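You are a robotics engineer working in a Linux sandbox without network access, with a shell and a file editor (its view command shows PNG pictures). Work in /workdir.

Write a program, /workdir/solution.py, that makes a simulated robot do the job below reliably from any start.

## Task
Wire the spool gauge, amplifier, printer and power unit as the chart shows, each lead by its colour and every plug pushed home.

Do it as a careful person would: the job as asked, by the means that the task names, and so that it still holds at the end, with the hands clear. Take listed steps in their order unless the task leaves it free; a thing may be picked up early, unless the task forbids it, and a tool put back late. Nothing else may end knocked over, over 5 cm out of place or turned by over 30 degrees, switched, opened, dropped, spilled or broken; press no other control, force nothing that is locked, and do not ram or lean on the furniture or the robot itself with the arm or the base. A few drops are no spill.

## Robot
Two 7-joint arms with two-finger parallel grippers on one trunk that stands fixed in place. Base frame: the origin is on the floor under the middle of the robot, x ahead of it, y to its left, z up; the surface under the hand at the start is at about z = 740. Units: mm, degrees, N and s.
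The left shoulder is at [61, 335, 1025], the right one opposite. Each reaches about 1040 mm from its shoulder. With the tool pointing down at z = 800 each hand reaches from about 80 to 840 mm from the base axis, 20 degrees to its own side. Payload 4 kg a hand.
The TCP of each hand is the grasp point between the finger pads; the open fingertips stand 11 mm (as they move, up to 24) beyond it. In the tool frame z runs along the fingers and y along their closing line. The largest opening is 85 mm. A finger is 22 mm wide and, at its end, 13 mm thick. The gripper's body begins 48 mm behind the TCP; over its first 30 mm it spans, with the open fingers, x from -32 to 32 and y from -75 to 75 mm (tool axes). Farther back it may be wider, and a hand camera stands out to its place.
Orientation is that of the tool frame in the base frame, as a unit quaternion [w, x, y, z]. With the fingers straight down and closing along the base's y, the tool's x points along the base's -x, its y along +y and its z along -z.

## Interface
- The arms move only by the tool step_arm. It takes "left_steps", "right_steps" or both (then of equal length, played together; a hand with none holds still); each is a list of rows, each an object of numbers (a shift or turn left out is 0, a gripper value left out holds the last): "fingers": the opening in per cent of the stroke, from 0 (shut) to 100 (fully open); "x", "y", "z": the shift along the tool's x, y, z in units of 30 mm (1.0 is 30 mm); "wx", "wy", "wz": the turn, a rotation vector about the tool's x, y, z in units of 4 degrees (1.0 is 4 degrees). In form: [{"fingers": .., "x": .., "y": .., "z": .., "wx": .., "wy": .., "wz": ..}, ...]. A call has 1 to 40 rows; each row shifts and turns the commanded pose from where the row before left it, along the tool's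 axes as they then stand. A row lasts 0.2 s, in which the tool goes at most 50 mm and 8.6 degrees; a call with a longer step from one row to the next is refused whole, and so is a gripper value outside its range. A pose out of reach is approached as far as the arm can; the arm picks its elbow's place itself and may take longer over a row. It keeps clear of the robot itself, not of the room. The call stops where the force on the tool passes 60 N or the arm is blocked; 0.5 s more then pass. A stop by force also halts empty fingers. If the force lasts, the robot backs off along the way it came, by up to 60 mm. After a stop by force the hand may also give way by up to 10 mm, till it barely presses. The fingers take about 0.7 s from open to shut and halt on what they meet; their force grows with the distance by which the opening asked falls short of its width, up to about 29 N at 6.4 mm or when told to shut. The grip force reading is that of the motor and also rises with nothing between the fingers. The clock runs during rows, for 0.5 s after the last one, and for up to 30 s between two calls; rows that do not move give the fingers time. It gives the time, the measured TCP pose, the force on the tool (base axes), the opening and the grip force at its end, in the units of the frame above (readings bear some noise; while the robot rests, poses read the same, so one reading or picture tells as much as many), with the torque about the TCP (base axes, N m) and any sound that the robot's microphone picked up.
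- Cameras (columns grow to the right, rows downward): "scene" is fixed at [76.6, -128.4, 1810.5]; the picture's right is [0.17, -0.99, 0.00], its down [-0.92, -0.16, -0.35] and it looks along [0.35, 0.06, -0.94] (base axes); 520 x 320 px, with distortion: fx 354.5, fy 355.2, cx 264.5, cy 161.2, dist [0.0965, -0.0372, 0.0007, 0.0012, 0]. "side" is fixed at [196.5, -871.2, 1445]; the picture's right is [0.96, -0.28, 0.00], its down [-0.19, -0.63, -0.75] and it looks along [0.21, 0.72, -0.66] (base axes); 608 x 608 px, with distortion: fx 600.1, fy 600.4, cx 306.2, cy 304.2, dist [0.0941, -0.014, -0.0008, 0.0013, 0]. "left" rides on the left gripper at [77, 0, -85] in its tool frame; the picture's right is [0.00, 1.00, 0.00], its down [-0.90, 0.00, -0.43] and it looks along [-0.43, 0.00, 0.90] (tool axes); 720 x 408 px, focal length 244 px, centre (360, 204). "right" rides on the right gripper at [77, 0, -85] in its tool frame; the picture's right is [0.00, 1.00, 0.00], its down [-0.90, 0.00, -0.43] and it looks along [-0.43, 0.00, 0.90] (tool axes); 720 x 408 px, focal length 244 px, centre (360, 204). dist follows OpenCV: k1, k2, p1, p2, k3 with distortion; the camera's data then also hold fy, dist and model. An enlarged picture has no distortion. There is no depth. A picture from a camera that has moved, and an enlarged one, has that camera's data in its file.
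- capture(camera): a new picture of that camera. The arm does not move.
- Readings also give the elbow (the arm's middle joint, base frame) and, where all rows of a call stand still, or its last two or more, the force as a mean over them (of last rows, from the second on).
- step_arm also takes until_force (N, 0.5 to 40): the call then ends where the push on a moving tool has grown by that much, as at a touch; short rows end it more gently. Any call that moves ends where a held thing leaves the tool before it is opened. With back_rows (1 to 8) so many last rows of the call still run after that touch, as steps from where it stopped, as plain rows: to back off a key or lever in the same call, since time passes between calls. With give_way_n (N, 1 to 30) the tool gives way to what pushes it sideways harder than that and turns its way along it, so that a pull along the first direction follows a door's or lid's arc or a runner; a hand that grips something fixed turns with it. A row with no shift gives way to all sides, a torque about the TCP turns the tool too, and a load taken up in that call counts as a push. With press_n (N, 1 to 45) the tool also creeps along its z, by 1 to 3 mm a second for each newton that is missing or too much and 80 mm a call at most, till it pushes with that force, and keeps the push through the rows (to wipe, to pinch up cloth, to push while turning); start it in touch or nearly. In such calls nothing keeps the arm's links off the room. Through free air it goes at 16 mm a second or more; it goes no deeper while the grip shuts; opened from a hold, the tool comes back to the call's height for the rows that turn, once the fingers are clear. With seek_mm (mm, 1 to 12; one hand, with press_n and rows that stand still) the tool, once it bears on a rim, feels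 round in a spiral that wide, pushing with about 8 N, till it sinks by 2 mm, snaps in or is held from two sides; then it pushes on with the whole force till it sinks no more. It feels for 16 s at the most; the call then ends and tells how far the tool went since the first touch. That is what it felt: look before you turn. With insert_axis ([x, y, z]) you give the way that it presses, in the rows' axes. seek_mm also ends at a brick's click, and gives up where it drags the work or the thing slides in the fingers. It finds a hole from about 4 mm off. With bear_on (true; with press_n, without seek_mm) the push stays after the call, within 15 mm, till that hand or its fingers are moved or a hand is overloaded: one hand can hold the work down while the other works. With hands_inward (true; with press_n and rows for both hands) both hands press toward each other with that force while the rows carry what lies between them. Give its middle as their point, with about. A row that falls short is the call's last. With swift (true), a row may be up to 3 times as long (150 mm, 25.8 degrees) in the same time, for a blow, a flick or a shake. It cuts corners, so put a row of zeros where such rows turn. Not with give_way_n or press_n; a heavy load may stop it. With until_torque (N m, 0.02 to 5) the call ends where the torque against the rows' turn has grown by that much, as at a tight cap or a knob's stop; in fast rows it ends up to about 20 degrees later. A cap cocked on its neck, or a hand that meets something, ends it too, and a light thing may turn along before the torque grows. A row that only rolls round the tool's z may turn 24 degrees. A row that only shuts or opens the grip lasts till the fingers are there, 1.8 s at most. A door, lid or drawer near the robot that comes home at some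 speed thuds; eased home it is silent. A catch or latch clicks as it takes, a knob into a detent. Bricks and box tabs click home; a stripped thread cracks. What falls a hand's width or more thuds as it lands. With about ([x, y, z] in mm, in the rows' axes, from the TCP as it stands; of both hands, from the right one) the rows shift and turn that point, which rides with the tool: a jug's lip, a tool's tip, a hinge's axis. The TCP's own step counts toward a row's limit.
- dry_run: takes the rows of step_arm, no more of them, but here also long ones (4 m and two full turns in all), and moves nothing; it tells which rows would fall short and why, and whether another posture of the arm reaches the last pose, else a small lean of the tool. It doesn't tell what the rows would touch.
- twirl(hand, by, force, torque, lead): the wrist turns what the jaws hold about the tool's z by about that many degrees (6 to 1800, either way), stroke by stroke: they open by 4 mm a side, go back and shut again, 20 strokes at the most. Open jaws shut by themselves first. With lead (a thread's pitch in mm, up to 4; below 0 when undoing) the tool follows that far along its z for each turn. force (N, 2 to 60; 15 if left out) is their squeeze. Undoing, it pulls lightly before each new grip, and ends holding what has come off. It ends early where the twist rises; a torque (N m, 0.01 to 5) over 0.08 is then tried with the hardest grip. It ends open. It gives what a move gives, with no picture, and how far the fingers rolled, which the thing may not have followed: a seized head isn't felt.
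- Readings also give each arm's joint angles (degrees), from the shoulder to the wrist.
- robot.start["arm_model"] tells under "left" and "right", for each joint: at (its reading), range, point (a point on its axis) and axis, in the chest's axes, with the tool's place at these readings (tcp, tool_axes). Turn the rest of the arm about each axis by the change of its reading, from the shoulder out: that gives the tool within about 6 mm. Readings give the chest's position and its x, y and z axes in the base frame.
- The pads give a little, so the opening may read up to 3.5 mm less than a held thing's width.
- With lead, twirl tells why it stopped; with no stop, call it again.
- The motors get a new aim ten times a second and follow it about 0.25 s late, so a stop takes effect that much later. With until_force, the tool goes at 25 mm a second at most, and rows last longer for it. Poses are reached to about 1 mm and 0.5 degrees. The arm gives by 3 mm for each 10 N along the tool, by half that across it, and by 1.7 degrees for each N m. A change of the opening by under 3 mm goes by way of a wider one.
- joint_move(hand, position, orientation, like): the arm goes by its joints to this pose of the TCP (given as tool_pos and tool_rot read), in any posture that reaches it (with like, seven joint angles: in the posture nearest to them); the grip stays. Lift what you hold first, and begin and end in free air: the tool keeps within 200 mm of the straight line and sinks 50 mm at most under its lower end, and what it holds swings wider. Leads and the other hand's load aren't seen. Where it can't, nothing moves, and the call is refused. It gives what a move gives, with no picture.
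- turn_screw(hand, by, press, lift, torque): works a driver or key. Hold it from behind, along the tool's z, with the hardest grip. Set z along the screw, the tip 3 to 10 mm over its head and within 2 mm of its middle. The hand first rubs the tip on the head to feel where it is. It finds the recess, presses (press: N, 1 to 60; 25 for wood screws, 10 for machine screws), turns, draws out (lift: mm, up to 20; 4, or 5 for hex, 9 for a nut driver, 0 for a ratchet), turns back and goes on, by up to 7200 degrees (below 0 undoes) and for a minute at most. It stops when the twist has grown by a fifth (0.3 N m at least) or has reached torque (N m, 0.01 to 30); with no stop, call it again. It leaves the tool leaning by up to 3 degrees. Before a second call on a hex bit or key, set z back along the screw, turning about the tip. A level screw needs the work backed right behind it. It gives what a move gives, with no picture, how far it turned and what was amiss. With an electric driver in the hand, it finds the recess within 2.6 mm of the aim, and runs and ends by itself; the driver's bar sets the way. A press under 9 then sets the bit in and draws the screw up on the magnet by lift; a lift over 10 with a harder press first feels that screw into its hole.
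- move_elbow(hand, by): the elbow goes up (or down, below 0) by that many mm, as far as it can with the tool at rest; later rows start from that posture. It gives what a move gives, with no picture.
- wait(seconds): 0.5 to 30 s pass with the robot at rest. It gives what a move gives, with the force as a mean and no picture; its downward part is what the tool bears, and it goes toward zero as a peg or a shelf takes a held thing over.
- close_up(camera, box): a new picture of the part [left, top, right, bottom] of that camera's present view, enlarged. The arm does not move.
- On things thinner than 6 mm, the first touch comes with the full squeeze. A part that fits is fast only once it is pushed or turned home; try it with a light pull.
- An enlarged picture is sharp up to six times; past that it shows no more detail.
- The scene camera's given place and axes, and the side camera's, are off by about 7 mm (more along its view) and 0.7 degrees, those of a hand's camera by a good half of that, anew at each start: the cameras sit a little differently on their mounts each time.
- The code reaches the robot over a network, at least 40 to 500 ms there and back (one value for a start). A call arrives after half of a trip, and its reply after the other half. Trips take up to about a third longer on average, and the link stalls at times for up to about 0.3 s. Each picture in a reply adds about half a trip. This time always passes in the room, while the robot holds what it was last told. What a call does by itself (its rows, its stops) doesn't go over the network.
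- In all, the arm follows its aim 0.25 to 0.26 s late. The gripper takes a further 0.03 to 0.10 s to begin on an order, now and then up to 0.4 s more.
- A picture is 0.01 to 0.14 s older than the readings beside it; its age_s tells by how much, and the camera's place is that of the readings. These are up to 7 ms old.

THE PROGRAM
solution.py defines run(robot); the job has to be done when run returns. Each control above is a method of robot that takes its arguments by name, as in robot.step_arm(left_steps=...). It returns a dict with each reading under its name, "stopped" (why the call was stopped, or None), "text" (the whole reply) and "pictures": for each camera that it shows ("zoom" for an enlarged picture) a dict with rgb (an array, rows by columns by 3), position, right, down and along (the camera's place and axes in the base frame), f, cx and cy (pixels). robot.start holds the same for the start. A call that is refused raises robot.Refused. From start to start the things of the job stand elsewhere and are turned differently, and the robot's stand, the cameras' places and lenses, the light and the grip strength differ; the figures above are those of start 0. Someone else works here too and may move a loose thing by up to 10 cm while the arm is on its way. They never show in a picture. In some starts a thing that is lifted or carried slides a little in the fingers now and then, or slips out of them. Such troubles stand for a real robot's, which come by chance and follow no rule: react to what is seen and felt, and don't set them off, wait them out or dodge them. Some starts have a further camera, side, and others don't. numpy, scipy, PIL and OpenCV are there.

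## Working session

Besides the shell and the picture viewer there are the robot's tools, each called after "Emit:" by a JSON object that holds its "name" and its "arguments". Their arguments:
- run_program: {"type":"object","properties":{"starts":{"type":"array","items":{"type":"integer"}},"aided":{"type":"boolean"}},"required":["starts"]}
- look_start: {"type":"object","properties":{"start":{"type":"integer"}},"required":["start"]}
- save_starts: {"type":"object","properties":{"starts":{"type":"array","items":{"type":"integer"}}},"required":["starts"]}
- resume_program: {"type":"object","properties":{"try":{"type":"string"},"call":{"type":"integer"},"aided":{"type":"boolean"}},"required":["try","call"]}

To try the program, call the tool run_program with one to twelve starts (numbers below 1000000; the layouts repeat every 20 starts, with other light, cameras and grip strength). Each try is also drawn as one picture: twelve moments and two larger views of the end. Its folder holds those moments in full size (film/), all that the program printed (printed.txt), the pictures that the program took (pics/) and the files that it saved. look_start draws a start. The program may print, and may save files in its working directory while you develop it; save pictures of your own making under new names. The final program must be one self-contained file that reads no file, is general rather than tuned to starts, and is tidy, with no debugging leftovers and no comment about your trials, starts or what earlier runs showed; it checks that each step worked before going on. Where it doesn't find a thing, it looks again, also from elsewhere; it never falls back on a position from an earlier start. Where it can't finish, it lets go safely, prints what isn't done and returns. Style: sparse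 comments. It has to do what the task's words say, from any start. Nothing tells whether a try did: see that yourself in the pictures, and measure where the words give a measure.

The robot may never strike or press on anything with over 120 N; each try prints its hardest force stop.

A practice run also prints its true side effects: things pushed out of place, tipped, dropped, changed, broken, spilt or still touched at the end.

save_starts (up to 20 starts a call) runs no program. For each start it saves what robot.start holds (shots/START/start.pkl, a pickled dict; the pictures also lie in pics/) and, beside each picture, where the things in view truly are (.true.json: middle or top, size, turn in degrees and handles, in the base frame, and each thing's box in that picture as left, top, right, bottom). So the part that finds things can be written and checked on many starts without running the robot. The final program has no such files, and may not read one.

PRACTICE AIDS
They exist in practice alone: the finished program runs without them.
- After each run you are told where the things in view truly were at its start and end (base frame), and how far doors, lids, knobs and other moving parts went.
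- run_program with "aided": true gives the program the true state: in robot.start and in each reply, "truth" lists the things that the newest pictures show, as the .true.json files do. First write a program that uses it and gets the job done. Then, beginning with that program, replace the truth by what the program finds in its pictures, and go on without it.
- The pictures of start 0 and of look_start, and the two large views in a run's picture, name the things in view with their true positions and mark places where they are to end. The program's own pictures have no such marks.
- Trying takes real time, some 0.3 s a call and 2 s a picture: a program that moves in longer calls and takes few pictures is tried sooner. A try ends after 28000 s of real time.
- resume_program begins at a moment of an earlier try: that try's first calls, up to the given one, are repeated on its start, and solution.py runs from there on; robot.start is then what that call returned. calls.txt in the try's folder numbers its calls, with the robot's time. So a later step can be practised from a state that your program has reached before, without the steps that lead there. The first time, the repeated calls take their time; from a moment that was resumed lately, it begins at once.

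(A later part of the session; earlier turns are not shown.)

```bash
cd /workdir && cat src/b_units.py src/d_plugs.py; cat dev/tr.sh dev/build.sh
```

```text
# ------------------------------------------------------------------- units

def socket_offsets(name):
    labels = list(UNITS[name][0])
    return {s: SOCKET_PITCH * ((len(labels) - 1) / 2 - i) for i, s in enumerate(labels)}


class Station:
    """The units, each with the middle of its row of sockets, and the row's heading."""

    def __init__(self, middles, heading):
        self.middles, self.heading = middles, heading
        self.axes = frame(heading)
        self.table_z = middles["amplifier"][2] - SOCKET_HEIGHT
        self.outline = None
        self.taken = set()

    def socket(self, name, label):
        return self.middles[name] + self.axes[:, 1] * socket_offsets(name)[label]

    def world(self, local):
        """From axes at the amplifier's middle, on the table."""
        origin = self.middles["amplifier"] - UP * SOCKET_HEIGHT
        return origin + np.asarray(local, float) @ self.axes.T

    def local(self, points):
        return (np.asarray(points, float) - self.world([0, 0, 0])) @ self.axes

    def on_table(self, points, margin):
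        near, right, left = self.outline
        x, y, _ = np.moveaxis(self.local(points), -1, 0)
        return (x > near + margin) & (y > right + margin) & (y < left - margin)

    def clearance(self, points):
        """Distance of points from the nearest unit or plug in a socket."""
        p = self.local(points)
        out = np.full(p.shape[:-1], np.inf)
        for name, middle in self.middles.items():
            m = self.local(middle)
            top = UNIT_HEIGHT + np.clip(p[..., 0] - m[0] - 15, 0, 70)
            gaps = np.stack([m[0] - p[..., 0], np.abs(p[..., 1] - m[1]) - UNITS[name][1],
                             p[..., 2] - top], -1)
            outside = np.linalg.norm(np.maximum(gaps, 0), axis=-1)
            out = np.minimum(out, outside + np.minimum(gaps.max(-1), 0))
        for key in self.taken:
            off = p - self.local(self.socket(*key))
            off[..., 0] -= np.clip(off[..., 0], -36, 0)
            out = np.minimum(out, np.linalg.norm(off, axis=-1) - 8)
        return out


def find_amplifier(view):
    """Looks for six evenly spaced dark holes in a light face."""
    red = view.rgb[..., 0].astype(np.float32)
    step = 2.0
    x, y = np.meshgrid(np.arange(420, 820, step), np.arange(-650, 500, step), indexing="ij")
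    grid = np.stack([x, y, np.full_like(x, ROUGH_TABLE_Z + SOCKET_HEIGHT)], -1)
    around = np.min([view.sample(red, grid + [0, 13 * np.cos(a), 13 * np.sin(a)])
                     for a in np.arange(8) * np.pi / 4], 0)
    hole = np.clip((around - view.sample(red, grid)) / np.median(red), 0, 0.5)
    hole = cv2.dilate(hole * view.shows(grid), np.ones((3, 3)))
    best = (0.0, None)
    for heading in np.arange(-12, 12.1, 1.5):
        row = [ndimage.shift(hole, np.round(-offset * frame(heading)[:2, 1] / step), order=0)
               for offset in socket_offsets("amplifier").values()]
        score = cv2.GaussianBlur((np.mean(row, 0) + np.min(row, 0)) / 2, (0, 0), 1)
        if score.max() > best[0]:
            middle = grid[np.unravel_index(score.argmax(), score.shape)]
            best = (score.max(), Station({"amplifier": middle}, heading))
    return best[1] if best[0] > 0.15 else None


def socket_template(name, label, step):
    y, z = np.meshgrid(*[np.arange(-11, 11.01, step)] * 2)
    outside = {"round": np.hypot(y, z) - 4.6, "small": np.hypot(y, z) - 3.4,
               "flat": np.maximum(np.abs(y) - 6.9, np.abs(z) - 2.95)}[UNITS[name][0][label]]
    hole, rim = SOCKET_SHADES[name]
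    within = [np.clip(0.5 - (outside - d) / step, 0, 1) for d in (0.0, 0.7)]
    shades = hole * within[0] + rim * (within[1] - within[0])
    return cv2.GaussianBlur(shades.astype(np.float32), (0, 0), 0.45 / step)


def socket_scores(view, name, label, middle, heading, half_width, half_height, step):
    """How well each point of the face around middle looks like that socket."""
    y, z = np.meshgrid(np.arange(-half_width - 11, half_width + 11.01, step),
                       np.arange(-half_height - 11, half_height + 11.01, step))
    grid = middle + y[..., None] * frame(heading)[:, 1] + z[..., None] * UP
    face = view.sample(view.rgb.max(2).astype(np.float32), grid)
    score = cv2.matchTemplate(face, socket_template(name, label, step), cv2.TM_CCOEFF_NORMED)
    edge = round(11 / step)
    seen = cv2.erode(view.clear(grid).astype(np.uint8), np.ones((edge + 1, edge + 1)))
    inner = np.s_[edge:edge + score.shape[0], edge:edge + score.shape[1]]
    return score * seen[inner], grid[inner]


def find_unit(views, station, name):
    """Looks along the row, beside the units already known, for this unit's sockets."""
    step, best = 0.5, (0.55, None)
    offsets = socket_offsets(name)
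    for view in views:
        score, grid = socket_scores(view, name, next(iter(offsets)), station.middles["amplifier"],
                                    station.heading, 600, 14, step)
        score = cv2.dilate(score, np.ones((7, 9)))
        score = np.mean([np.roll(score, -round(o / step), 1) for o in offsets.values()], 0)
        for other, middle in station.middles.items():
            gap = np.abs((grid - middle) @ station.axes[:, 1])
            score[gap < UNITS[name][1] + UNITS[other][1] - 10] = 0
        if score.max() > best[0]:
            point = grid[score >= score.max() - 1e-6].mean(0)
            best = (score.max(), view.onto(point, station.middles["amplifier"][2]))
    return best[1]


def measure_socket(view, station, name, label, reach):
    """The socket's pixel in this view, or None."""
    score, grid = socket_scores(view, name, label, station.socket(name, label),
                                station.heading, reach, reach, 0.25)
    if score.max() < (0.6 if name == "power unit" else 0.72):
        return None
    weight = np.maximum(score - (score.max() - 0.06), 0)
    if max(weight[[0, -1]].max(), weight[:, [0, -1]].max()) > 0:
        return None
    return view.project((grid * weight[..., None]).sum((0, 1)) / weight.sum())


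def calibrate(shots, station, table_z):
    """Fits the units' places and both camera mounts to the sockets in (side, picture) shots."""
    names = list(station.middles)

    def unpack(v):
        middles = {n: np.array([*v[14 + 2 * i:16 + 2 * i], v[13]]) for i, n in enumerate(names)}
        return Station(middles, v[12]), {"left": v[:6], "right": v[6:12]}

    def errors(v, marks):
        model, fixes = unpack(v)
        out = [(v - guess) / spread, model.local(list(model.middles.values()))[:, 0] / 1.0]
        for (side, picture), seen in zip(shots, marks):
            view = View(picture, fixes[side])
            for key, pixel in seen.items():
                point = model.socket(*key)
                mm_per_pixel = np.linalg.norm(point - view.position) / view.f
                out.append((view.project(point) - pixel) * mm_per_pixel / 0.15)
        return np.concatenate(out)

    guess = np.concatenate([np.zeros(12), [station.heading, table_z + SOCKET_HEIGHT]]
                           + [station.middles[n][:2] for n in names])
    spread = np.array([3, 3, 3, 0.4, 0.4, 0.4] * 2 + [3, 0.2] + [30] * 2 * len(names))
    values = guess
    for reach in (14, 4):
        model, fixes = unpack(values)
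        marks = []
        for side, picture in shots:
            view = View(picture, fixes[side])
            found = {(n, s): measure_socket(view, model, n, s, reach) for n in names
                     for s in UNITS[n][0] if view.clear(model.socket(n, s))}
            marks.append({key: pixel for key, pixel in found.items() if pixel is not None})
        fit = least_squares(errors, values, args=(marks,), loss="soft_l1", f_scale=2.0)
        values = fit.x
    model, fixes = unpack(values)
    model.outline = station.outline
    return model, fixes


# ------------------------------------------------------------------- plugs

# Per colour: log(R/G), log(B/G) and log brightness, relative to the table.
COLOURS = {"red": (1.25, -0.17, 0), "yellow": (0.3, -1.55, 0), "green": (-0.66, -0.59, 0),
           "blue": (-0.47, 0.59, 0), "white": (0.11, -0.09, 0.36), "black": (0.05, -0.03, -1.25)}
PLUG_KINDS = {"white": "flat", "black": "small"}
# Per kind: half width and half height of the body, and the length of its pin.
PLUG_SIZES = {"round": (7.7, 7.5, 11.0), "small": (6.7, 6.6, 9.0), "flat": (9.0, 6.0, 9.0),
              "on edge": (6.0, 9.0, 9.0)}
PIN_SECTIONS = {"round": (3.9, 3.9), "small": (2.6, 2.6), "flat": (5.9, 1.8), "on edge": (1.8, 5.9)}
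LEAD_LENGTHS = {"round": 548.0, "small": 468.0, "flat": 468.0}
BODY = 15.0  # half length of a plug's body; its middle is the plug's origin, x points at the pin
BOOT = 12.0
CABLE = 2.0


def kind_of(colour):
    return PLUG_KINDS.get(colour, "round")


def tones(rgb):
    r, g, b = np.moveaxis(np.log(rgb.astype(np.float32) + 8), -1, 0)
    return np.stack([r - g, b - g, (r + g + b) / 3], -1)


def likeness(tone, colour):
    """From 0 (table, or another colour) to 1, for tones relative to the table."""
    target = np.array(COLOURS[colour], np.float32)
    if colour in PLUG_KINDS:
        least, full = (0.1, 0.25) if colour == "white" else (-0.65, -1.0)
        stray = np.linalg.norm(tone[..., :2] - target[:2], axis=-1)
        return np.clip((tone[..., 2] - least) / (full - least), 0, 1) \
            * np.clip(2 - stray / 0.17, 0, 1)
    target[2] = 0
    square = target @ target
    amount = tone @ target / square
    stray = np.abs(tone[..., 0] * target[1] - tone[..., 1] * target[0]) / square
    return np.clip(2 * amount - 0.35 - 3 * np.maximum(stray - 0.2 * np.abs(amount), 0), 0, 1)


def blur(image, sigma):
    """A wide blur, worked out at a coarser scale."""
    small = cv2.resize(image, None, fx=0.25, fy=0.25, interpolation=cv2.INTER_AREA)
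    return cv2.resize(cv2.GaussianBlur(small, (0, 0), sigma / 4), image.shape[1::-1])


class Map:
    """The table from above in one view: for each cell, how much it looks like each lead."""

    def __init__(self, view, station, low, high, step):
        self.view, self.station = view, station
        self.low, self.step = np.array(low, float), step
        x, y = np.meshgrid(np.arange(low[0], high[0], step), np.arange(low[1], high[1], step),
                           indexing="ij")
        grid = station.world(np.stack([x, y, np.full_like(x, 6.0)], -1))
        on_face = station.world(np.stack([0 * y[:1], y[:1], 0 * y[:1]], -1))
        self.seen = view.clear(grid) & ((x < -5) | (station.clearance(on_face) > 45))
        own = view.sample(tones(view.rgb), grid)
        middle = self.seen & (x > -300) & (np.abs(y) < 500)
        base = np.median(own[middle][::7] if middle.sum() > 99 else own[::7, ::7].reshape(-1, 3), 0)
        self.table = base
        for _ in range(2):
            off = own - base
            bare = self.seen & (np.linalg.norm(off[..., :2], axis=-1) < 0.08) \
                & (np.abs(off[..., 2]) < 0.25)
            weight = bare.astype(np.float32)
            base = base + blur(off * weight[..., None], 25 / step) \
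                / (blur(weight, 25 / step)[..., None] + 0.02)
        self.bare = bare
        self.layers = {c: likeness(own - base, c) * self.seen for c in COLOURS}
        self.seated = np.zeros(x.shape, np.uint8)
        for key in station.taken:
            ends = station.socket(*key) - np.outer([0, 2 * BODY], station.axes[:, 0])
            a, b = np.round(self.cells(view.onto(ends, station.table_z + 6))).astype(int)
            cv2.line(self.seated, a[::-1].tolist(), b[::-1].tolist(), 1, round(26 / step))

    def cells(self, points):
        return (self.station.local(points)[..., :2] - self.low) / self.step

    def point(self, cell, height=0.0):
        return self.station.world([*(self.low + np.asarray(cell) * self.step), height])

    def at(self, layer, points):
        cells = self.cells(points).astype(np.float32)
        flat = cells.reshape(-1, cells.shape[-2] if cells.ndim > 1 else 1, 2)
        values = cv2.remap(layer.astype(np.float32, copy=False), flat[..., 1], flat[..., 0],
                           cv2.INTER_LINEAR)
        return values.reshape(cells.shape[:-1])

    def plugs(self, colour):
        """Likely plugs of this colour, the best first."""
        layer = self.layers[colour]
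        half, height, _ = PLUG_SIZES[kind_of(colour)]
        thick = cv2.GaussianBlur(layer, (0, 0), 0.7 * half / self.step)
        peaks = (thick > 0.42) & (thick == cv2.dilate(thick, np.ones((13, 13))))
        peaks &= (blur(layer, 16 / self.step) < 0.5) & (self.seated == 0)
        cells = [c for c in np.argwhere(peaks)[np.argsort(-thick[peaks])]
                 if self.station.on_table(self.point(c), -12)][:6]

        def patch(xs, ys):
            return np.array([(x, y, 0) for x in xs for y in ys], float)
        parts = [(patch(np.linspace(-12, 12, 7), [-0.6 * half, 0, 0.6 * half]), 0.8),
                 (patch([19, 22, 25], [-0.7 * half, 0, 0.7 * half]), -0.3),
                 (patch([30, 35, 40], [-2, 2]), -0.15),
                 (patch(np.linspace(-12, 12, 5), [-half - 5, half + 5]), -0.5),
                 (patch([-21, -25], [-half, half]), -0.2),
                 (patch([-19, -23, -27, -32, -37], [0]), 0.25)]
        offsets = np.concatenate([p for p, _ in parts])
        weights = np.concatenate([np.full(len(p), w / len(p)) for p, w in parts])
        headings = np.arange(-180, 180, 5.0)
        turned = offsets[:, :1] * ahead(headings)[:, None] \
            + offsets[:, 1:2] * ahead(headings + 90)[:, None]
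        shifts = patch(np.arange(-8, 8.1, 2), np.arange(-8, 8.1, 2))
        found = []
        for cell in cells:
            middles = self.point(cell, height) + shifts
            score = self.at(layer, middles[:, None, None] + turned) @ weights
            i, k = np.unravel_index(score.argmax(), score.shape)
            found.append(Plug(colour, middles[i], headings[k], score=score[i, k]))
        return distinct([plug for plug in found if plug.score > 0.45], 14)


def distinct(plugs, distance):
    plugs = sorted(plugs, key=lambda plug: -plug.score)
    return [a for i, a in enumerate(plugs)
            if all(np.linalg.norm(a.middle - b.middle) > distance for b in plugs[:i])]


def table_outline(maps):
    """The table's near edge and its two ends, in the station's axes."""
    near, ends = [], []
    for m in maps:
        size = round(9 / m.step)
        cable = (sum(m.layers[c] for c in COLOURS if c not in PLUG_KINDS) > 0.3) & m.seen
        top = cv2.morphologyEx((m.bare | cable).astype(np.uint8), cv2.MORPH_OPEN,
                               np.ones((size, size)))
        parts, count = ndimage.label(top)
        own = parts[round((-250 - m.low[0]) / m.step):, round((-300 - m.low[1]) / m.step):
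                    round((300 - m.low[1]) / m.step)]
        cells = np.argwhere(np.isin(parts, np.unique(own[own > 0]))) * m.step + m.low
        near.append(np.percentile(cells[:, 0], 0.3))
        ends.extend(np.percentile(cells[:, 1], [0.1, 99.9]))
    return max(near), min(ends), max(ends)


class Plug:
    """A plug's colour and place, and how well a picture bore them out."""

    def __init__(self, colour, middle, heading, pitch=0.0, score=0.0, kind=None):
        self.colour, self.middle, self.score = colour, np.asarray(middle, float), score
        self.heading, self.pitch, self.kind = heading, pitch, kind or kind_of(colour)
        self.half, self.height, self.pin = PLUG_SIZES[self.kind]

    def at(self, local):
        return self.middle + np.asarray(local, float) @ frame(self.heading, self.pitch).T

    def parts(self):
        """Corners of the body, boot, pin and start of the cable, in the plug's axes."""
        boxy = kind_of(self.colour) == "flat"
        circle = ahead(np.arange(0, 360, 15))[:, :2]
        section = np.sign(circle) * np.abs(circle) ** (0.2 if boxy else 1)
        size, pin = np.array([self.half, self.height]), PIN_SECTIONS[self.kind]
        edge = 1.3 if boxy else 0.5

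        def part(ring, *cuts):
            return np.concatenate([np.insert(ring * r, 0, x, 1) for x, r in cuts])
        return [part(section, (-BODY, size - edge), (edge - BODY, size),
                     (BODY - edge, size), (BODY, size - edge)),
                part(circle, (-BODY - BOOT, 2.8), (-BODY, 4.3)),
                part(section, (BODY, pin), (BODY + self.pin - 1.2, pin)),
                part(circle, (-BODY - BOOT - 4, CABLE), (-BODY - BOOT, CABLE))]

    def outline(self, view, with_pin):
        """Points a millimetre apart on the silhouette, with their normals in the picture."""
        parts = self.parts()
        pixels = [view.project(self.at(p)).astype(np.float32) for p in parts]
        hulls = [cv2.convexHull(uv, returnPoints=False)[:, 0] for uv in pixels]
        mm = view.scale(self.middle)
        found = []
        for i in range(3 if with_pin else 2):
            ring = np.append(hulls[i], hulls[i][0])
            knots = np.cumsum([0, *np.linalg.norm(np.diff(pixels[i][ring], axis=0), axis=1)])
            along = np.arange(0, knots[-1], mm)
            points = np.array([np.interp(along, knots, c) for c in parts[i][ring].T]).T
            uv = view.project(self.at(points))
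            normals = unit(np.roll(uv, -1, 0) - np.roll(uv, 1, 0)) @ [[0, -1], [1, 0]]
            others = [pixels[k][hulls[k]] for k in range(4) if k != i]
            free = [all(cv2.pointPolygonTest(o, tuple(p), True) < -0.3 * mm for o in others)
                    for p in uv]
            found.append(np.hstack([points, normals])[free])
        return np.split(np.concatenate(found), [3], 1)


def fit_plug(view, table, guess, spread, with_pin=True):
    """Fits the silhouette; spread is the doubt along, across and up, in heading and in pitch."""
    mm = view.scale(guess.middle)
    tone = tones(view.rgb) - table
    image = np.dstack([tone * [2.5, 2.5, 1], likeness(tone, guess.colour)]).astype(np.float32)
    soft = cv2.GaussianBlur(image, (0, 0), 0.5 * mm), max(1, 0.7 * mm)
    sharp = cv2.GaussianBlur(image, (0, 0), max(0.7, 0.15 * mm)), max(1, 0.25 * mm)
    level = frame(guess.heading)
    forward = unit(view.project(guess.at([1, 0, 0])) - view.project(guess.middle))
    spread = np.array(spread, float)
    random = np.random.default_rng(0)

    def changed(v):
        return Plug(guess.colour, guess.middle + level @ v[:3],
                    guess.heading + v[3], guess.pitch + v[4], kind=guess.kind)

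    def scores(changes, outline, image, reach):
        points, normals = outline
        turns = Rotation.from_euler("ZY", (changes[:, 3:] + [guess.heading, guess.pitch]) * [1, -1],
                                    degrees=True).inv().as_matrix()
        uv = view.project(guess.middle + (changes[:, :3] @ level.T)[:, None] + points @ turns)
        inner, outer = (cv2.remap(image, (uv + side * reach * normals).astype(np.float32), None,
                                  cv2.INTER_LINEAR, borderMode=cv2.BORDER_REPLICATE)
                        for side in (-1, 1))
        step = inner - outer
        edge = np.linalg.norm(step[..., :3], axis=-1)
        evidence = edge / (edge + 0.15) + 0.5 * step[..., 3] * (points[:, 0] <= BODY)
        weights = 1 + 2 * np.abs(normals @ forward)
        return evidence @ weights / weights.sum() - 0.005 * ((changes / spread) ** 2).sum(1)

    changes = random.normal(size=(3000, 5)) * spread
    seeds = []
    for v in changes[np.argsort(-scores(changes, guess.outline(view, with_pin), *soft))[:150]]:
        if all(np.linalg.norm((v - w) / [1, 1, 1, 3, 3]) > 2.5 for w in seeds):
            seeds.append(v)
    fits = []
    for v in seeds[:3]:
        cover = np.diag(np.minimum(spread, [1.5, 1, 1.5, 3, 4]) ** 2)
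        outline = changed(v).outline(view, with_pin)
        for stage in [soft] * 3 + [sharp] * 6:
            changes = random.multivariate_normal(v, cover, 200)
            best = changes[np.argsort(-scores(changes, outline, *stage))[:25]]
            cover = 0.8 * (best - v).T @ (best - v) / len(best) + 0.2 * cover
            v = best.mean(0)
        fits.append(changed(v))
        fits[-1].score = scores(v[None], outline, *sharp)[0]
    return max(fits, key=lambda plug: plug.score)


class Survey:
    """The whole table, from the maps of both hands."""

    def __init__(self, maps):
        self.maps, self.grid, self.station = maps, maps[0], maps[0].station
        self.layers = {c: np.max([m.layers[c] for m in maps], 0) for c in COLOURS}

    def others(self, colour):
        return np.max([layer for c, layer in self.layers.items() if c != colour], 0)

    def plugs(self, colour):
        return distinct([plug for m in self.maps for plug in m.plugs(colour)], 22)

    def trace(self, colour, start, heading, length):
        """Points 6 mm apart along the cable, from start on, as far as it can be followed."""
        own, others = self.layers[colour], self.others(colour)
        own = cv2.GaussianBlur(own, (0, 0), 1)
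        turns = np.arange(-36, 37, 3)
        points, blind = [np.asarray(start, float)], 0
        while len(points) * 6 < length and blind < 6:
            rays = points[-1] + ahead(heading + turns)[:, None] * np.arange(4, 25, 2)[:, None]
            seen = self.grid.at(own, rays)
            score = np.maximum(seen, 0.3 * self.grid.at(others, rays)).mean(1) - 1e-4 * turns ** 2
            best = score.argmax()
            blind = blind + 1 if seen[best, :3].max() < 0.3 else 0
            heading += turns[best]
            points.append(points[-1] + 6 * ahead(heading))
            if not self.station.on_table(points[-1], -5) and self.station.on_table(points[-2], -5):
                break
        return np.array(points[:len(points) - blind])

    def lies_on_top(self, a, b):
        """True if no other cable hides any of the cable between these two plugs."""
        parts, _ = ndimage.label(self.layers[a.colour] > 0.4, np.ones((3, 3)))
        first, second = (parts[tuple(np.round(self.grid.cells(p.middle)).astype(int))]
                         for p in (a, b))
        return first == second != 0

    def free_spot(self, near, colour=None, toward=None):
        """A place close to near, with room for a plug and for the fingers around it."""
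        taken = self.others(colour) > 0.4
        room = ndimage.distance_transform_edt(~taken)[::4, ::4] * self.grid.step
        cells = np.stack(np.indices(room.shape), -1) * 4
        local = self.grid.low + cells * self.grid.step
        points = self.station.world(np.insert(local, 2, 0, -1))
        score = 8 * np.minimum(room, 32) - np.linalg.norm((points - near)[..., :2], axis=-1)
        if toward is not None:
            score += 10 * np.minimum((points - near) @ toward, 0)
        score[(local[..., 0] > -95) | ~self.station.on_table(points, 45)] = -np.inf
        return points[np.unravel_index(score.argmax(), score.shape)]

#!/bin/sh
# short trace
grep -v '^   #' runs/$1/trace.txt | grep -v 'loose_plugs\|fit_plug\|shoot_row\|watch\|carry -> True\|look_at_socket  \|check_hold  \|look_closely  \|lower -> -\?0\|push_home  \|connect ->\|deliver ->\|pick  \|deliver  \|table_outline\|read_\|push_home -> True' | cut -c1-130 | sed 's/p0.0 //; s/  */ /g'
#!/bin/sh
cd /workdir
if [ "$1" = final ]; then cat src/[a-y]_*.py > solution.py; else cat src/[a-y]_*.py $1 dev/log.py > solution.py; fi
python3 -c "exec(compile(open('/workdir/solution.py').read(),'solution.py','exec'))" && wc -l solution.py
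```

Emit:
{"name": "run_program", "arguments": {"starts": [0,1,2,3,4,5,6,7,14,16], "aided": true}}

```text
start 0: the program ran to its end; ended at 733 s after 415 calls; force stops 0; side effects: none; picture: runs/008_start0/film.png
truly, at the start (base frame, mm): red lead middle [497.0, 36.0, 743.0]; red plug middle [491.0, 310.0, 747.0], turned 2.0 degrees; red plug middle [470.0, -236.0, 747.0], turned 165.0 degrees; yellow lead middle [326.0, -37.0, 743.0]; yellow plug middle [339.0, 237.0, 747.0], turned -2.0 degrees; yellow plug middle [318.0, -312.0, 747.0], turned 178.0 degrees; green lead middle [416.0, 35.0, 743.0]; green plug middle [417.0, 309.0, 747.0], turned -1.0 degrees; green plug middle [405.0, -240.0, 747.0], turned 176.0 degrees; blue lead middle [295.0, -218.0, 743.0]; blue plug middle [280.0, 56.0, 747.0], turned 2.0 degrees; blue plug middle [304.0, -493.0, 747.0], turned -178.0 degrees; white lead middle [493.0, -313.0, 743.0]; white plug middle [534.0, -84.0, 746.0], turned -9.0 degrees; white plug middle [450.0, -542.0, 746.0], turned 170.0 degrees; black lead middle [407.0, -114.0, 744.0]
truly, at the end (base frame, mm): red lead middle [445.0, 107.0, 757.0]; red plug middle [574.0, 247.0, 781.0], turned -89.0 degrees; red plug middle [574.0, -33.0, 781.0], turned -91.0 degrees; yellow lead middle [454.0, 31.0, 764.0]; yellow plug middle [574.0, 199.0, 781.0], turned -91.0 degrees; yellow plug middle [574.0, -129.0, 781.0], turned -90.0 degrees; green lead middle [432.0, 90.0, 757.0]; green plug middle [574.0, 151.0, 781.0], turned -89.0 degrees; green plug middle [573.0, 15.0, 779.0], turned -89.0 degrees; blue lead middle [437.0, -4.0, 757.0]; blue plug middle [574.0, 103.0, 780.0], turned -90.0 degrees; blue plug middle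 [574.0, -81.0, 781.0], turned -91.0 degrees; white lead middle [456.0, -273.0, 761.0]; white plug middle [573.0, -178.0, 781.0], turned -88.0 degrees; white plug middle [573.0, -335.0, 781.0], turned -90.0 degrees; black lead middle [463.0, -341.0, 761.0]

start 1: the program ran to its end; ended at 1025 s after 602 calls; force stops 0; side effects: none; picture: runs/008_start1/film.png
truly, at the start (base frame, mm): red lead middle [537.0, -16.0, 743.0]; red plug middle [551.0, 258.0, 747.0], turned -4.0 degrees; red plug middle [517.0, -290.0, 747.0], turned 177.0 degrees; yellow lead middle [407.0, 97.0, 743.0]; yellow plug middle [397.0, 371.0, 747.0], turned 3.0 degrees; yellow plug middle [423.0, -177.0, 747.0], turned -177.0 degrees; green lead middle [490.0, 92.0, 744.0]; green plug middle [446.0, 362.0, 747.0], turned 9.0 degrees; green plug middle [564.0, -169.0, 748.0], turned -157.0 degrees; blue lead middle [300.0, -221.0, 743.0]; blue plug middle [305.0, 53.0, 747.0], turned -2.0 degrees; blue plug middle [290.0, -495.0, 747.0], turned 178.0 degrees; white lead middle [361.0, -161.0, 743.0]; white plug middle [356.0, 73.0, 746.0], turned 1.0 degrees; white plug middle [366.0, -394.0, 746.0], turned -179.0 degrees; black lead middle [545.0, -328.0, 743.0]
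truly, at the end (base frame, mm): red lead middle [445.0, 105.0, 756.0]; red plug middle [572.0, 247.0, 779.0], turned -91.0 degrees; red plug middle [574.0, -33.0, 780.0], turned -90.0 degrees; yellow lead middle [456.0, 30.0, 757.0]; yellow plug middle [574.0, 199.0, 779.0], turned -89.0 degrees; yellow plug middle [575.0, -129.0, 780.0], turned -90.0 degrees; green lead middle [485.0, 140.0, 752.0]; green plug middle [484.0, 92.0, 748.0], turned 120.0 degrees; green plug middle [574.0, 16.0, 780.0], turned -92.0 degrees; blue lead middle [434.0, 1.0, 756.0]; blue plug middle [572.0, 103.0, 779.0], turned -91.0 degrees; blue plug middle [574.0, -81.0, 780.0], turned -90.0 degrees; white lead middle [455.0, -260.0, 760.0]; white plug middle [573.0, -177.0, 781.0], turned -90.0 degrees; white plug middle [574.0, -335.0, 780.0], turned -90.0 degrees; black lead middle [463.0, -344.0, 759.0]
Not finished: too many tries
No plug is home in socket C of the gauge.

start 2: the program ran to its end; ended at 951 s after 417 calls; force stops 0; side effects: none; picture: runs/008_start2/film.png
truly, at the start (base frame, mm): red lead middle [462.0, 126.0, 743.0]; red plug middle [465.0, 400.0, 747.0], turned 0.0 degrees; red plug middle [422.0, -144.0, 747.0], turned 162.0 degrees; yellow lead middle [382.0, 12.0, 744.0]; yellow plug middle [432.0, 281.0, 747.0], turned -10.0 degrees; yellow plug middle [338.0, -259.0, 747.0], turned 171.0 degrees; green lead middle [388.0, 45.0, 744.0]; green plug middle [368.0, 319.0, 747.0], turned 2.0 degrees; green plug middle [406.0, -229.0, 747.0], turned -177.0 degrees; blue lead middle [303.0, -97.0, 743.0]; blue plug middle [276.0, 176.0, 747.0], turned 5.0 degrees; blue plug middle [326.0, -371.0, 747.0], turned -175.0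 degrees; white lead middle [371.0, -137.0, 743.0]; white plug middle [351.0, 96.0, 746.0], turned 5.0 degrees; white plug middle [389.0, -370.0, 746.0], turned -175.0 degrees; black lead middle [486.0, -112.0, 743.0]
truly, at the end (base frame, mm): red lead middle [447.0, 216.0, 756.0]; red plug middle [574.0, 347.0, 781.0], turned -89.0 degrees; red plug middle [574.0, 67.0, 781.0], turned -91.0 degrees; yellow lead middle [489.0, 97.0, 760.0]; yellow plug middle [574.0, 299.0, 781.0], turned -89.0 degrees; yellow plug middle [574.0, -29.0, 781.0], turned -88.0 degrees; green lead middle [433.0, 180.0, 759.0]; green plug middle [574.0, 251.0, 781.0], turned -89.0 degrees; green plug middle [574.0, 115.0, 781.0], turned -91.0 degrees; blue lead middle [435.0, 103.0, 760.0]; blue plug middle [574.0, 203.0, 781.0], turned -89.0 degrees; blue plug middle [574.0, 19.0, 781.0], turned -91.0 degrees; white lead middle [457.0, -155.0, 758.0]; white plug middle [573.0, -76.0, 780.0], turned -92.0 degrees; white plug middle [573.0, -235.0, 781.0], turned -90.0 degrees; black lead middle [463.0, -244.0, 760.0]

start 3: the program ran to its end; ended at 807 s after 490 calls; force stops 0; side effects: none; picture: runs/008_start3/film.png
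truly, at the start (base frame, mm): red lead middle [587.0, -135.0, 743.0]; red plug middle [608.0, 139.0, 747.0], turned -5.0 degrees; red plug middle [563.0, -408.0, 747.0], turned 175.0 degrees; yellow lead middle [374.0, -13.0, 743.0]; yellow plug middle [360.0, 261.0, 747.0], turned 3.0 degrees; yellow plug middle [376.0, -288.0, 747.0], turned 178.0 degrees; green lead middle [528.0, 29.0, 743.0]; green plug middle [468.0, 296.0, 747.0], turned 12.0 degrees; green plug middle [585.0, -240.0, 748.0], turned -165.0 degrees; blue lead middle [430.0, -213.0, 744.0]; blue plug middle [491.0, 50.0, 747.0], turned -2.0 degrees; blue plug middle [350.0, -474.0, 747.0], turned 165.0 degrees; white lead middle [442.0, -223.0, 743.0]; white plug middle [430.0, 7.0, 746.0], turned -12.0 degrees; white plug middle [439.0, -455.0, 746.0], turned 174.0 degrees; black lead middle [541.0, -292.0, 744.0]
truly, at the end (base frame, mm): red lead middle [496.0, 58.0, 756.0]; red plug middle [624.0, 197.0, 781.0], turned -89.0 degrees; red plug middle [624.0, -83.0, 780.0], turned -90.0 degrees; yellow lead middle [504.0, -20.0, 758.0]; yellow plug middle [624.0, 149.0, 780.0], turned -90.0 degrees; yellow plug middle [624.0, -179.0, 781.0], turned -91.0 degrees; green lead middle [564.0, -69.0, 773.0]; green plug middle [624.0, 100.0, 780.0], turned -87.0 degrees; green plug middle [624.0, -36.0, 780.0], turned -85.0 degrees; blue lead middle [532.0, 22.0, 759.0]; blue plug middle [624.0, 53.0, 780.0], turned -90.0 degrees; blue plug middle [624.0, -131.0, 781.0], turned -91.0 degrees; white lead middle [505.0, -314.0, 761.0]; white plug middle [623.0, -227.0, 781.0], turned -90.0 degrees; white plug middle [623.0, -385.0, 781.0], turned -89.0 degrees; black lead middle [571.0,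 -326.0, 777.0]

start 4: the program ran to its end; ended at 1097 s after 586 calls; force stops 0; side effects: out tray was pushed out of place; picture: runs/008_start4/film.png
truly, at the start (base frame, mm): red lead middle [481.0, 76.0, 743.0]; red plug middle [443.0, 346.0, 747.0], turned 12.0 degrees; red plug middle [511.0, -197.0, 747.0], turned -174.0 degrees; yellow lead middle [345.0, 185.0, 743.0]; yellow plug middle [353.0, 459.0, 747.0], turned -1.0 degrees; yellow plug middle [341.0, -90.0, 747.0], turned 179.0 degrees; green lead middle [548.0, 153.0, 743.0]; green plug middle [576.0, 426.0, 747.0], turned -8.0 degrees; green plug middle [542.0, -121.0, 747.0], turned -178.0 degrees; blue lead middle [328.0, -13.0, 743.0]; blue plug middle [310.0, 261.0, 747.0], turned 3.0 degrees; blue plug middle [340.0, -288.0, 747.0], turned -177.0 degrees; white lead middle [429.0, -25.0, 743.0]; white plug middle [453.0, 205.0, 746.0], turned 4.0 degrees; white plug middle [389.0, -255.0, 746.0], turned 171.0 degrees; black lead middle [420.0, -173.0, 743.0]
truly, at the end (base frame, mm): red lead middle [445.0, 205.0, 758.0]; red plug middle [574.0, 347.0, 781.0], turned -89.0 degrees; red plug middle [574.0, 67.0, 781.0], turned -91.0 degrees; yellow lead middle [454.0, 131.0, 764.0]; yellow plug middle [574.0, 299.0, 781.0], turned -91.0 degrees; yellow plug middle [574.0, -29.0, 781.0], turned -89.0 degrees; green lead middle [433.0, 191.0, 758.0]; green plug middle [574.0, 251.0, 781.0], turned -89.0 degrees; green plug middle [574.0, 115.0, 781.0], turned -91.0 degrees; blue lead middle [437.0, 95.0, 759.0]; blue plug middle [574.0, 203.0, 781.0], turned -89.0 degrees; blue plug middle [574.0, 19.0, 781.0], turned -91.0 degrees; white lead middle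 [454.0, -164.0, 761.0]; white plug middle [573.0, -78.0, 780.0], turned -88.0 degrees; white plug middle [573.0, -235.0, 781.0], turned -90.0 degrees; black lead middle [487.0, -481.0, 754.0]
Not finished: too many tries
No plug is home in socket 12 V of the amplifier.

start 5: the program ran to its end; ended at 823 s after 453 calls; force stops 0; side effects: none; picture: runs/008_start5/film.png
truly, at the start (base frame, mm): red lead middle [544.0, 88.0, 744.0]; red plug middle [586.0, 359.0, 747.0], turned -9.0 degrees; red plug middle [493.0, -181.0, 748.0], turned 174.0 degrees; yellow lead middle [298.0, 10.0, 743.0]; yellow plug middle [291.0, 283.0, 747.0], turned 2.0 degrees; yellow plug middle [322.0, -261.0, 747.0], turned -171.0 degrees; green lead middle [513.0, 92.0, 743.0]; green plug middle [459.0, 361.0, 747.0], turned 11.0 degrees; green plug middle [562.0, -178.0, 747.0], turned -169.0 degrees; blue lead middle [313.0, -223.0, 743.0]; blue plug middle [291.0, 46.0, 747.0], turned 17.0 degrees; blue plug middle [314.0, -496.0, 747.0], turned -178.0 degrees; white lead middle [380.0, -255.0, 743.0]; white plug middle [370.0, -22.0, 746.0], turned 2.0 degrees; white plug middle [389.0, -489.0, 746.0], turned -178.0 degrees; black lead middle [504.0, -128.0, 743.0]
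truly, at the end (base frame, mm): red lead middle [444.0, 99.0, 760.0]; red plug middle [574.0, 247.0, 780.0], turned -90.0 degrees; red plug middle [573.0, -33.0, 781.0], turned -91.0 degrees; yellow lead middle [455.0, 32.0, 762.0]; yellow plug middle [574.0, 199.0, 780.0], turned -90.0 degrees; yellow plug middle [574.0, -129.0, 781.0], turned -89.0 degrees; green lead middle [439.0, 106.0, 757.0]; green plug middle [574.0, 151.0, 780.0], turned -90.0 degrees; green plug middle [574.0, 15.0, 781.0], turned -91.0 degrees; blue lead middle [435.0, 14.0, 758.0]; blue plug middle [574.0, 103.0, 781.0], turned -89.0 degrees; blue plug middle [574.0, -81.0, 780.0], turned -90.0 degrees; white lead middle [458.0, -273.0, 761.0]; white plug middle [573.0, -177.0, 781.0], turned -90.0 degrees; white plug middle [573.0, -335.0, 781.0], turned -90.0 degrees; black lead middle [461.0, -343.0, 762.0]

start 6: the program ran to its end; ended at 839 s after 415 calls; force stops 0; side effects: none; picture: runs/008_start6/film.png
truly, at the start (base frame, mm): red lead middle [451.0, -106.0, 743.0]; red plug middle [472.0, 168.0, 747.0], turned -5.0 degrees; red plug middle [425.0, -379.0, 747.0], turned 175.0 degrees; yellow lead middle [257.0, -78.0, 743.0]; yellow plug middle [240.0, 196.0, 747.0], turned 4.0 degrees; yellow plug middle [279.0, -351.0, 747.0], turned -176.0 degrees; green lead middle [411.0, 121.0, 743.0]; green plug middle [362.0, 391.0, 747.0], turned 10.0 degrees; green plug middle [456.0, -150.0, 747.0], turned -170.0 degrees; blue lead middle [344.0, -100.0, 743.0]; blue plug middle [319.0, 174.0, 747.0], turned 5.0 degrees; blue plug middle [363.0, -373.0, 747.0], turned -175.0 degrees; white lead middle [298.0, -233.0, 743.0]; white plug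 middle [299.0, 1.0, 746.0], turned 0.0 degrees; white plug middle [297.0, -466.0, 746.0], turned 180.0 degrees; black lead middle [391.0, -241.0, 743.0]
truly, at the end (base frame, mm): red lead middle [394.0, 104.0, 760.0]; red plug middle [524.0, 247.0, 781.0], turned -89.0 degrees; red plug middle [524.0, -33.0, 781.0], turned -91.0 degrees; yellow lead middle [404.0, 31.0, 763.0]; yellow plug middle [524.0, 199.0, 781.0], turned -91.0 degrees; yellow plug middle [523.0, -129.0, 780.0], turned -90.0 degrees; green lead middle [391.0, 112.0, 758.0]; green plug middle [524.0, 151.0, 781.0], turned -89.0 degrees; green plug middle [524.0, 15.0, 781.0], turned -91.0 degrees; blue lead middle [385.0, 12.0, 758.0]; blue plug middle [524.0, 103.0, 781.0], turned -89.0 degrees; blue plug middle [524.0, -81.0, 781.0], turned -91.0 degrees; white lead middle [404.0, -260.0, 761.0]; white plug middle [523.0, -177.0, 781.0], turned -90.0 degrees; white plug middle [523.0, -335.0, 781.0], turned -90.0 degrees; black lead middle [413.0, -343.0, 760.0]

start 7: the program ran to its end; ended at 856 s after 488 calls; force stops 0; side effects: none; picture: runs/008_start7/film.png
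truly, at the start (base frame, mm): red lead middle [493.0, -160.0, 743.0]; red plug middle [488.0, 114.0, 747.0], turned 0.0 degrees; red plug middle [493.0, -435.0, 747.0], turned -180.0 degrees; yellow lead middle [279.0, -12.0, 743.0]; yellow plug middle [289.0, 262.0, 747.0], turned -2.0 degrees; yellow plug middle [274.0, -286.0, 747.0], turned 178.0 degrees; green lead middle [440.0, -88.0, 744.0]; green plug middle [463.0, 186.0, 747.0], turned -6.0 degrees; green plug middle [400.0, -359.0, 747.0], turned 171.0 degrees; blue lead middle [304.0, -226.0, 743.0]; blue plug middle [326.0, 48.0, 747.0], turned -5.0 degrees; blue plug middle [277.0, -499.0, 747.0], turned 175.0 degrees; white lead middle [423.0, -196.0, 743.0]; white plug middle [412.0, 37.0, 746.0], turned 3.0 degrees; white plug middle [437.0, -428.0, 746.0], turned 177.0 degrees; black lead middle [354.0, -276.0, 743.0]
truly, at the end (base frame, mm): red lead middle [403.0, 76.0, 758.0]; red plug middle [524.0, 197.0, 781.0], turned -90.0 degrees; red plug middle [524.0, -83.0, 781.0], turned -91.0 degrees; yellow lead middle [405.0, -18.0, 762.0]; yellow plug middle [524.0, 149.0, 781.0], turned -91.0 degrees; yellow plug middle [524.0, -179.0, 781.0], turned -89.0 degrees; green lead middle [437.0, 28.0, 769.0]; green plug middle [524.0, 101.0, 781.0], turned -83.0 degrees; green plug middle [524.0, -35.0, 781.0], turned -91.0 degrees; blue lead middle [386.0, -36.0, 756.0]; blue plug middle [524.0, 53.0, 781.0], turned -89.0 degrees; blue plug middle [524.0, -131.0, 781.0], turned -91.0 degrees; white lead middle [405.0, -313.0, 760.0]; white plug middle [523.0, -227.0, 781.0], turned -90.0 degrees; white plug middle [523.0, -385.0, 781.0], turned -90.0 degrees; black lead middle [412.0,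 -390.0, 764.0]

start 14: the program ran to its end; ended at 1196 s after 702 calls; force stops 0; side effects: out tray was pushed out of place; picture: runs/008_start14/film.png
truly, at the start (base frame, mm): red lead middle [551.0, -22.0, 744.0]; red plug middle [518.0, 250.0, 747.0], turned 5.0 degrees; red plug middle [622.0, -283.0, 748.0], turned -149.0 degrees; yellow lead middle [425.0, -94.0, 743.0]; yellow plug middle [494.0, 172.0, 747.0], turned -14.0 degrees; yellow plug middle [362.0, -361.0, 748.0], turned 170.0 degrees; green lead middle [426.0, -208.0, 743.0]; green plug middle [486.0, 60.0, 747.0], turned -13.0 degrees; green plug middle [352.0, -473.0, 747.0], turned 165.0 degrees; blue lead middle [381.0, -400.0, 744.0]; blue plug middle [335.0, -130.0, 747.0], turned 9.0 degrees; blue plug middle [423.0, -672.0, 747.0], turned -170.0 degrees; white lead middle [544.0, -391.0, 743.0]; white plug middle [536.0, -159.0, 746.0], turned 5.0 degrees; white plug middle [542.0, -625.0, 746.0], turned 180.0 degrees; black lead middle [528.0, -365.0, 744.0]
truly, at the end (base frame, mm): red lead middle [511.0, 52.0, 750.0]; red plug middle [522.0, 318.0, 747.0], turned -3.0 degrees; red plug middle [624.0, -133.0, 781.0], turned -91.0 degrees; yellow lead middle [434.0, 100.0, 744.0]; yellow plug middle [482.0, 366.0, 747.0], turned -2.0 degrees; yellow plug middle [386.0, -166.0, 747.0], turned 180.0 degrees; green lead middle [445.0, 198.0, 746.0]; green plug middle [434.0, 422.0, 669.0], turned -173.0 degrees; green plug middle [419.0, -70.0, 747.0], turned -14.0 degrees; blue lead middle [472.0, 9.0, 750.0]; blue plug middle [353.0, 250.0, 747.0], turned 36.0 degrees; blue plug middle [624.0, -181.0, 780.0], turned -91.0 degrees; white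 lead middle [396.0, -745.0, 743.0]; white plug middle [430.0, -754.0, 746.0], turned -160.0 degrees; white plug middle [556.0, -818.0, 742.0], turned -99.0 degrees; black lead middle [460.0, -830.0, 568.0]
Not finished: too many tries
No plug is home in socket A of the gauge.
No plug is home in socket B of the gauge.
No plug is home in socket 4 of the amplifier.
No plug is home in socket C of the gauge.
No plug is home in socket 1 of the amplifier.
No plug is home in socket D of the gauge.
No plug is home in socket DATA of the amplifier.
No plug is home in socket DATA of the printer.
No plug is home in socket 12 V of the amplifier.
No plug is home in socket 12 V of the power unit.

start 16: the program ran to its end; ended at 856 s after 420 calls; force stops 0; side effects: none; picture: runs/008_start16/film.png
truly, at the start (base frame, mm): red lead middle [560.0, -24.0, 743.0]; red plug middle [580.0, 249.0, 747.0], turned -5.0 degrees; red plug middle [535.0, -298.0, 747.0], turned 175.0 degrees; yellow lead middle [310.0, -135.0, 743.0]; yellow plug middle [312.0, 140.0, 747.0], turned 0.0 degrees; yellow plug middle [312.0, -409.0, 747.0], turned 180.0 degrees; green lead middle [393.0, -197.0, 743.0]; green plug middle [365.0, 76.0, 747.0], turned 4.0 degrees; green plug middle [415.0, -471.0, 747.0], turned -175.0 degrees; blue lead middle [347.0, -263.0, 744.0]; blue plug middle [411.0, 3.0, 748.0], turned -23.0 degrees; blue plug middle [309.0, -535.0, 747.0], turned 172.0 degrees; white lead middle [437.0, -408.0, 743.0]; white plug middle [419.0, -176.0, 746.0], turned 4.0 degrees; white plug middle [455.0, -641.0, 746.0], turned -176.0 degrees; black lead middle [561.0, -300.0, 743.0]
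truly, at the end (base frame, mm): red lead middle [445.0, 4.0, 757.0]; red plug middle [574.0, 147.0, 781.0], turned -89.0 degrees; red plug middle [574.0, -133.0, 781.0], turned -91.0 degrees; yellow lead middle [454.0, -68.0, 764.0]; yellow plug middle [574.0, 99.0, 781.0], turned -91.0 degrees; yellow plug middle [574.0, -229.0, 781.0], turned -90.0 degrees; green lead middle [434.0, -4.0, 758.0]; green plug middle [574.0, 51.0, 781.0], turned -90.0 degrees; green plug middle [574.0, -85.0, 780.0], turned -91.0 degrees; blue lead middle [435.0, -86.0, 758.0]; blue plug middle [574.0, 3.0, 780.0], turned -90.0 degrees; blue plug middle [575.0, -181.0, 780.0], turned -90.0 degrees; white lead middle [454.0, -361.0, 761.0]; white plug middle [573.0, -277.0, 781.0], turned -89.0 degrees; white plug middle [573.0, -435.0, 781.0], turned -90.0 degrees; black lead middle [463.0, -444.0, 759.0]
```

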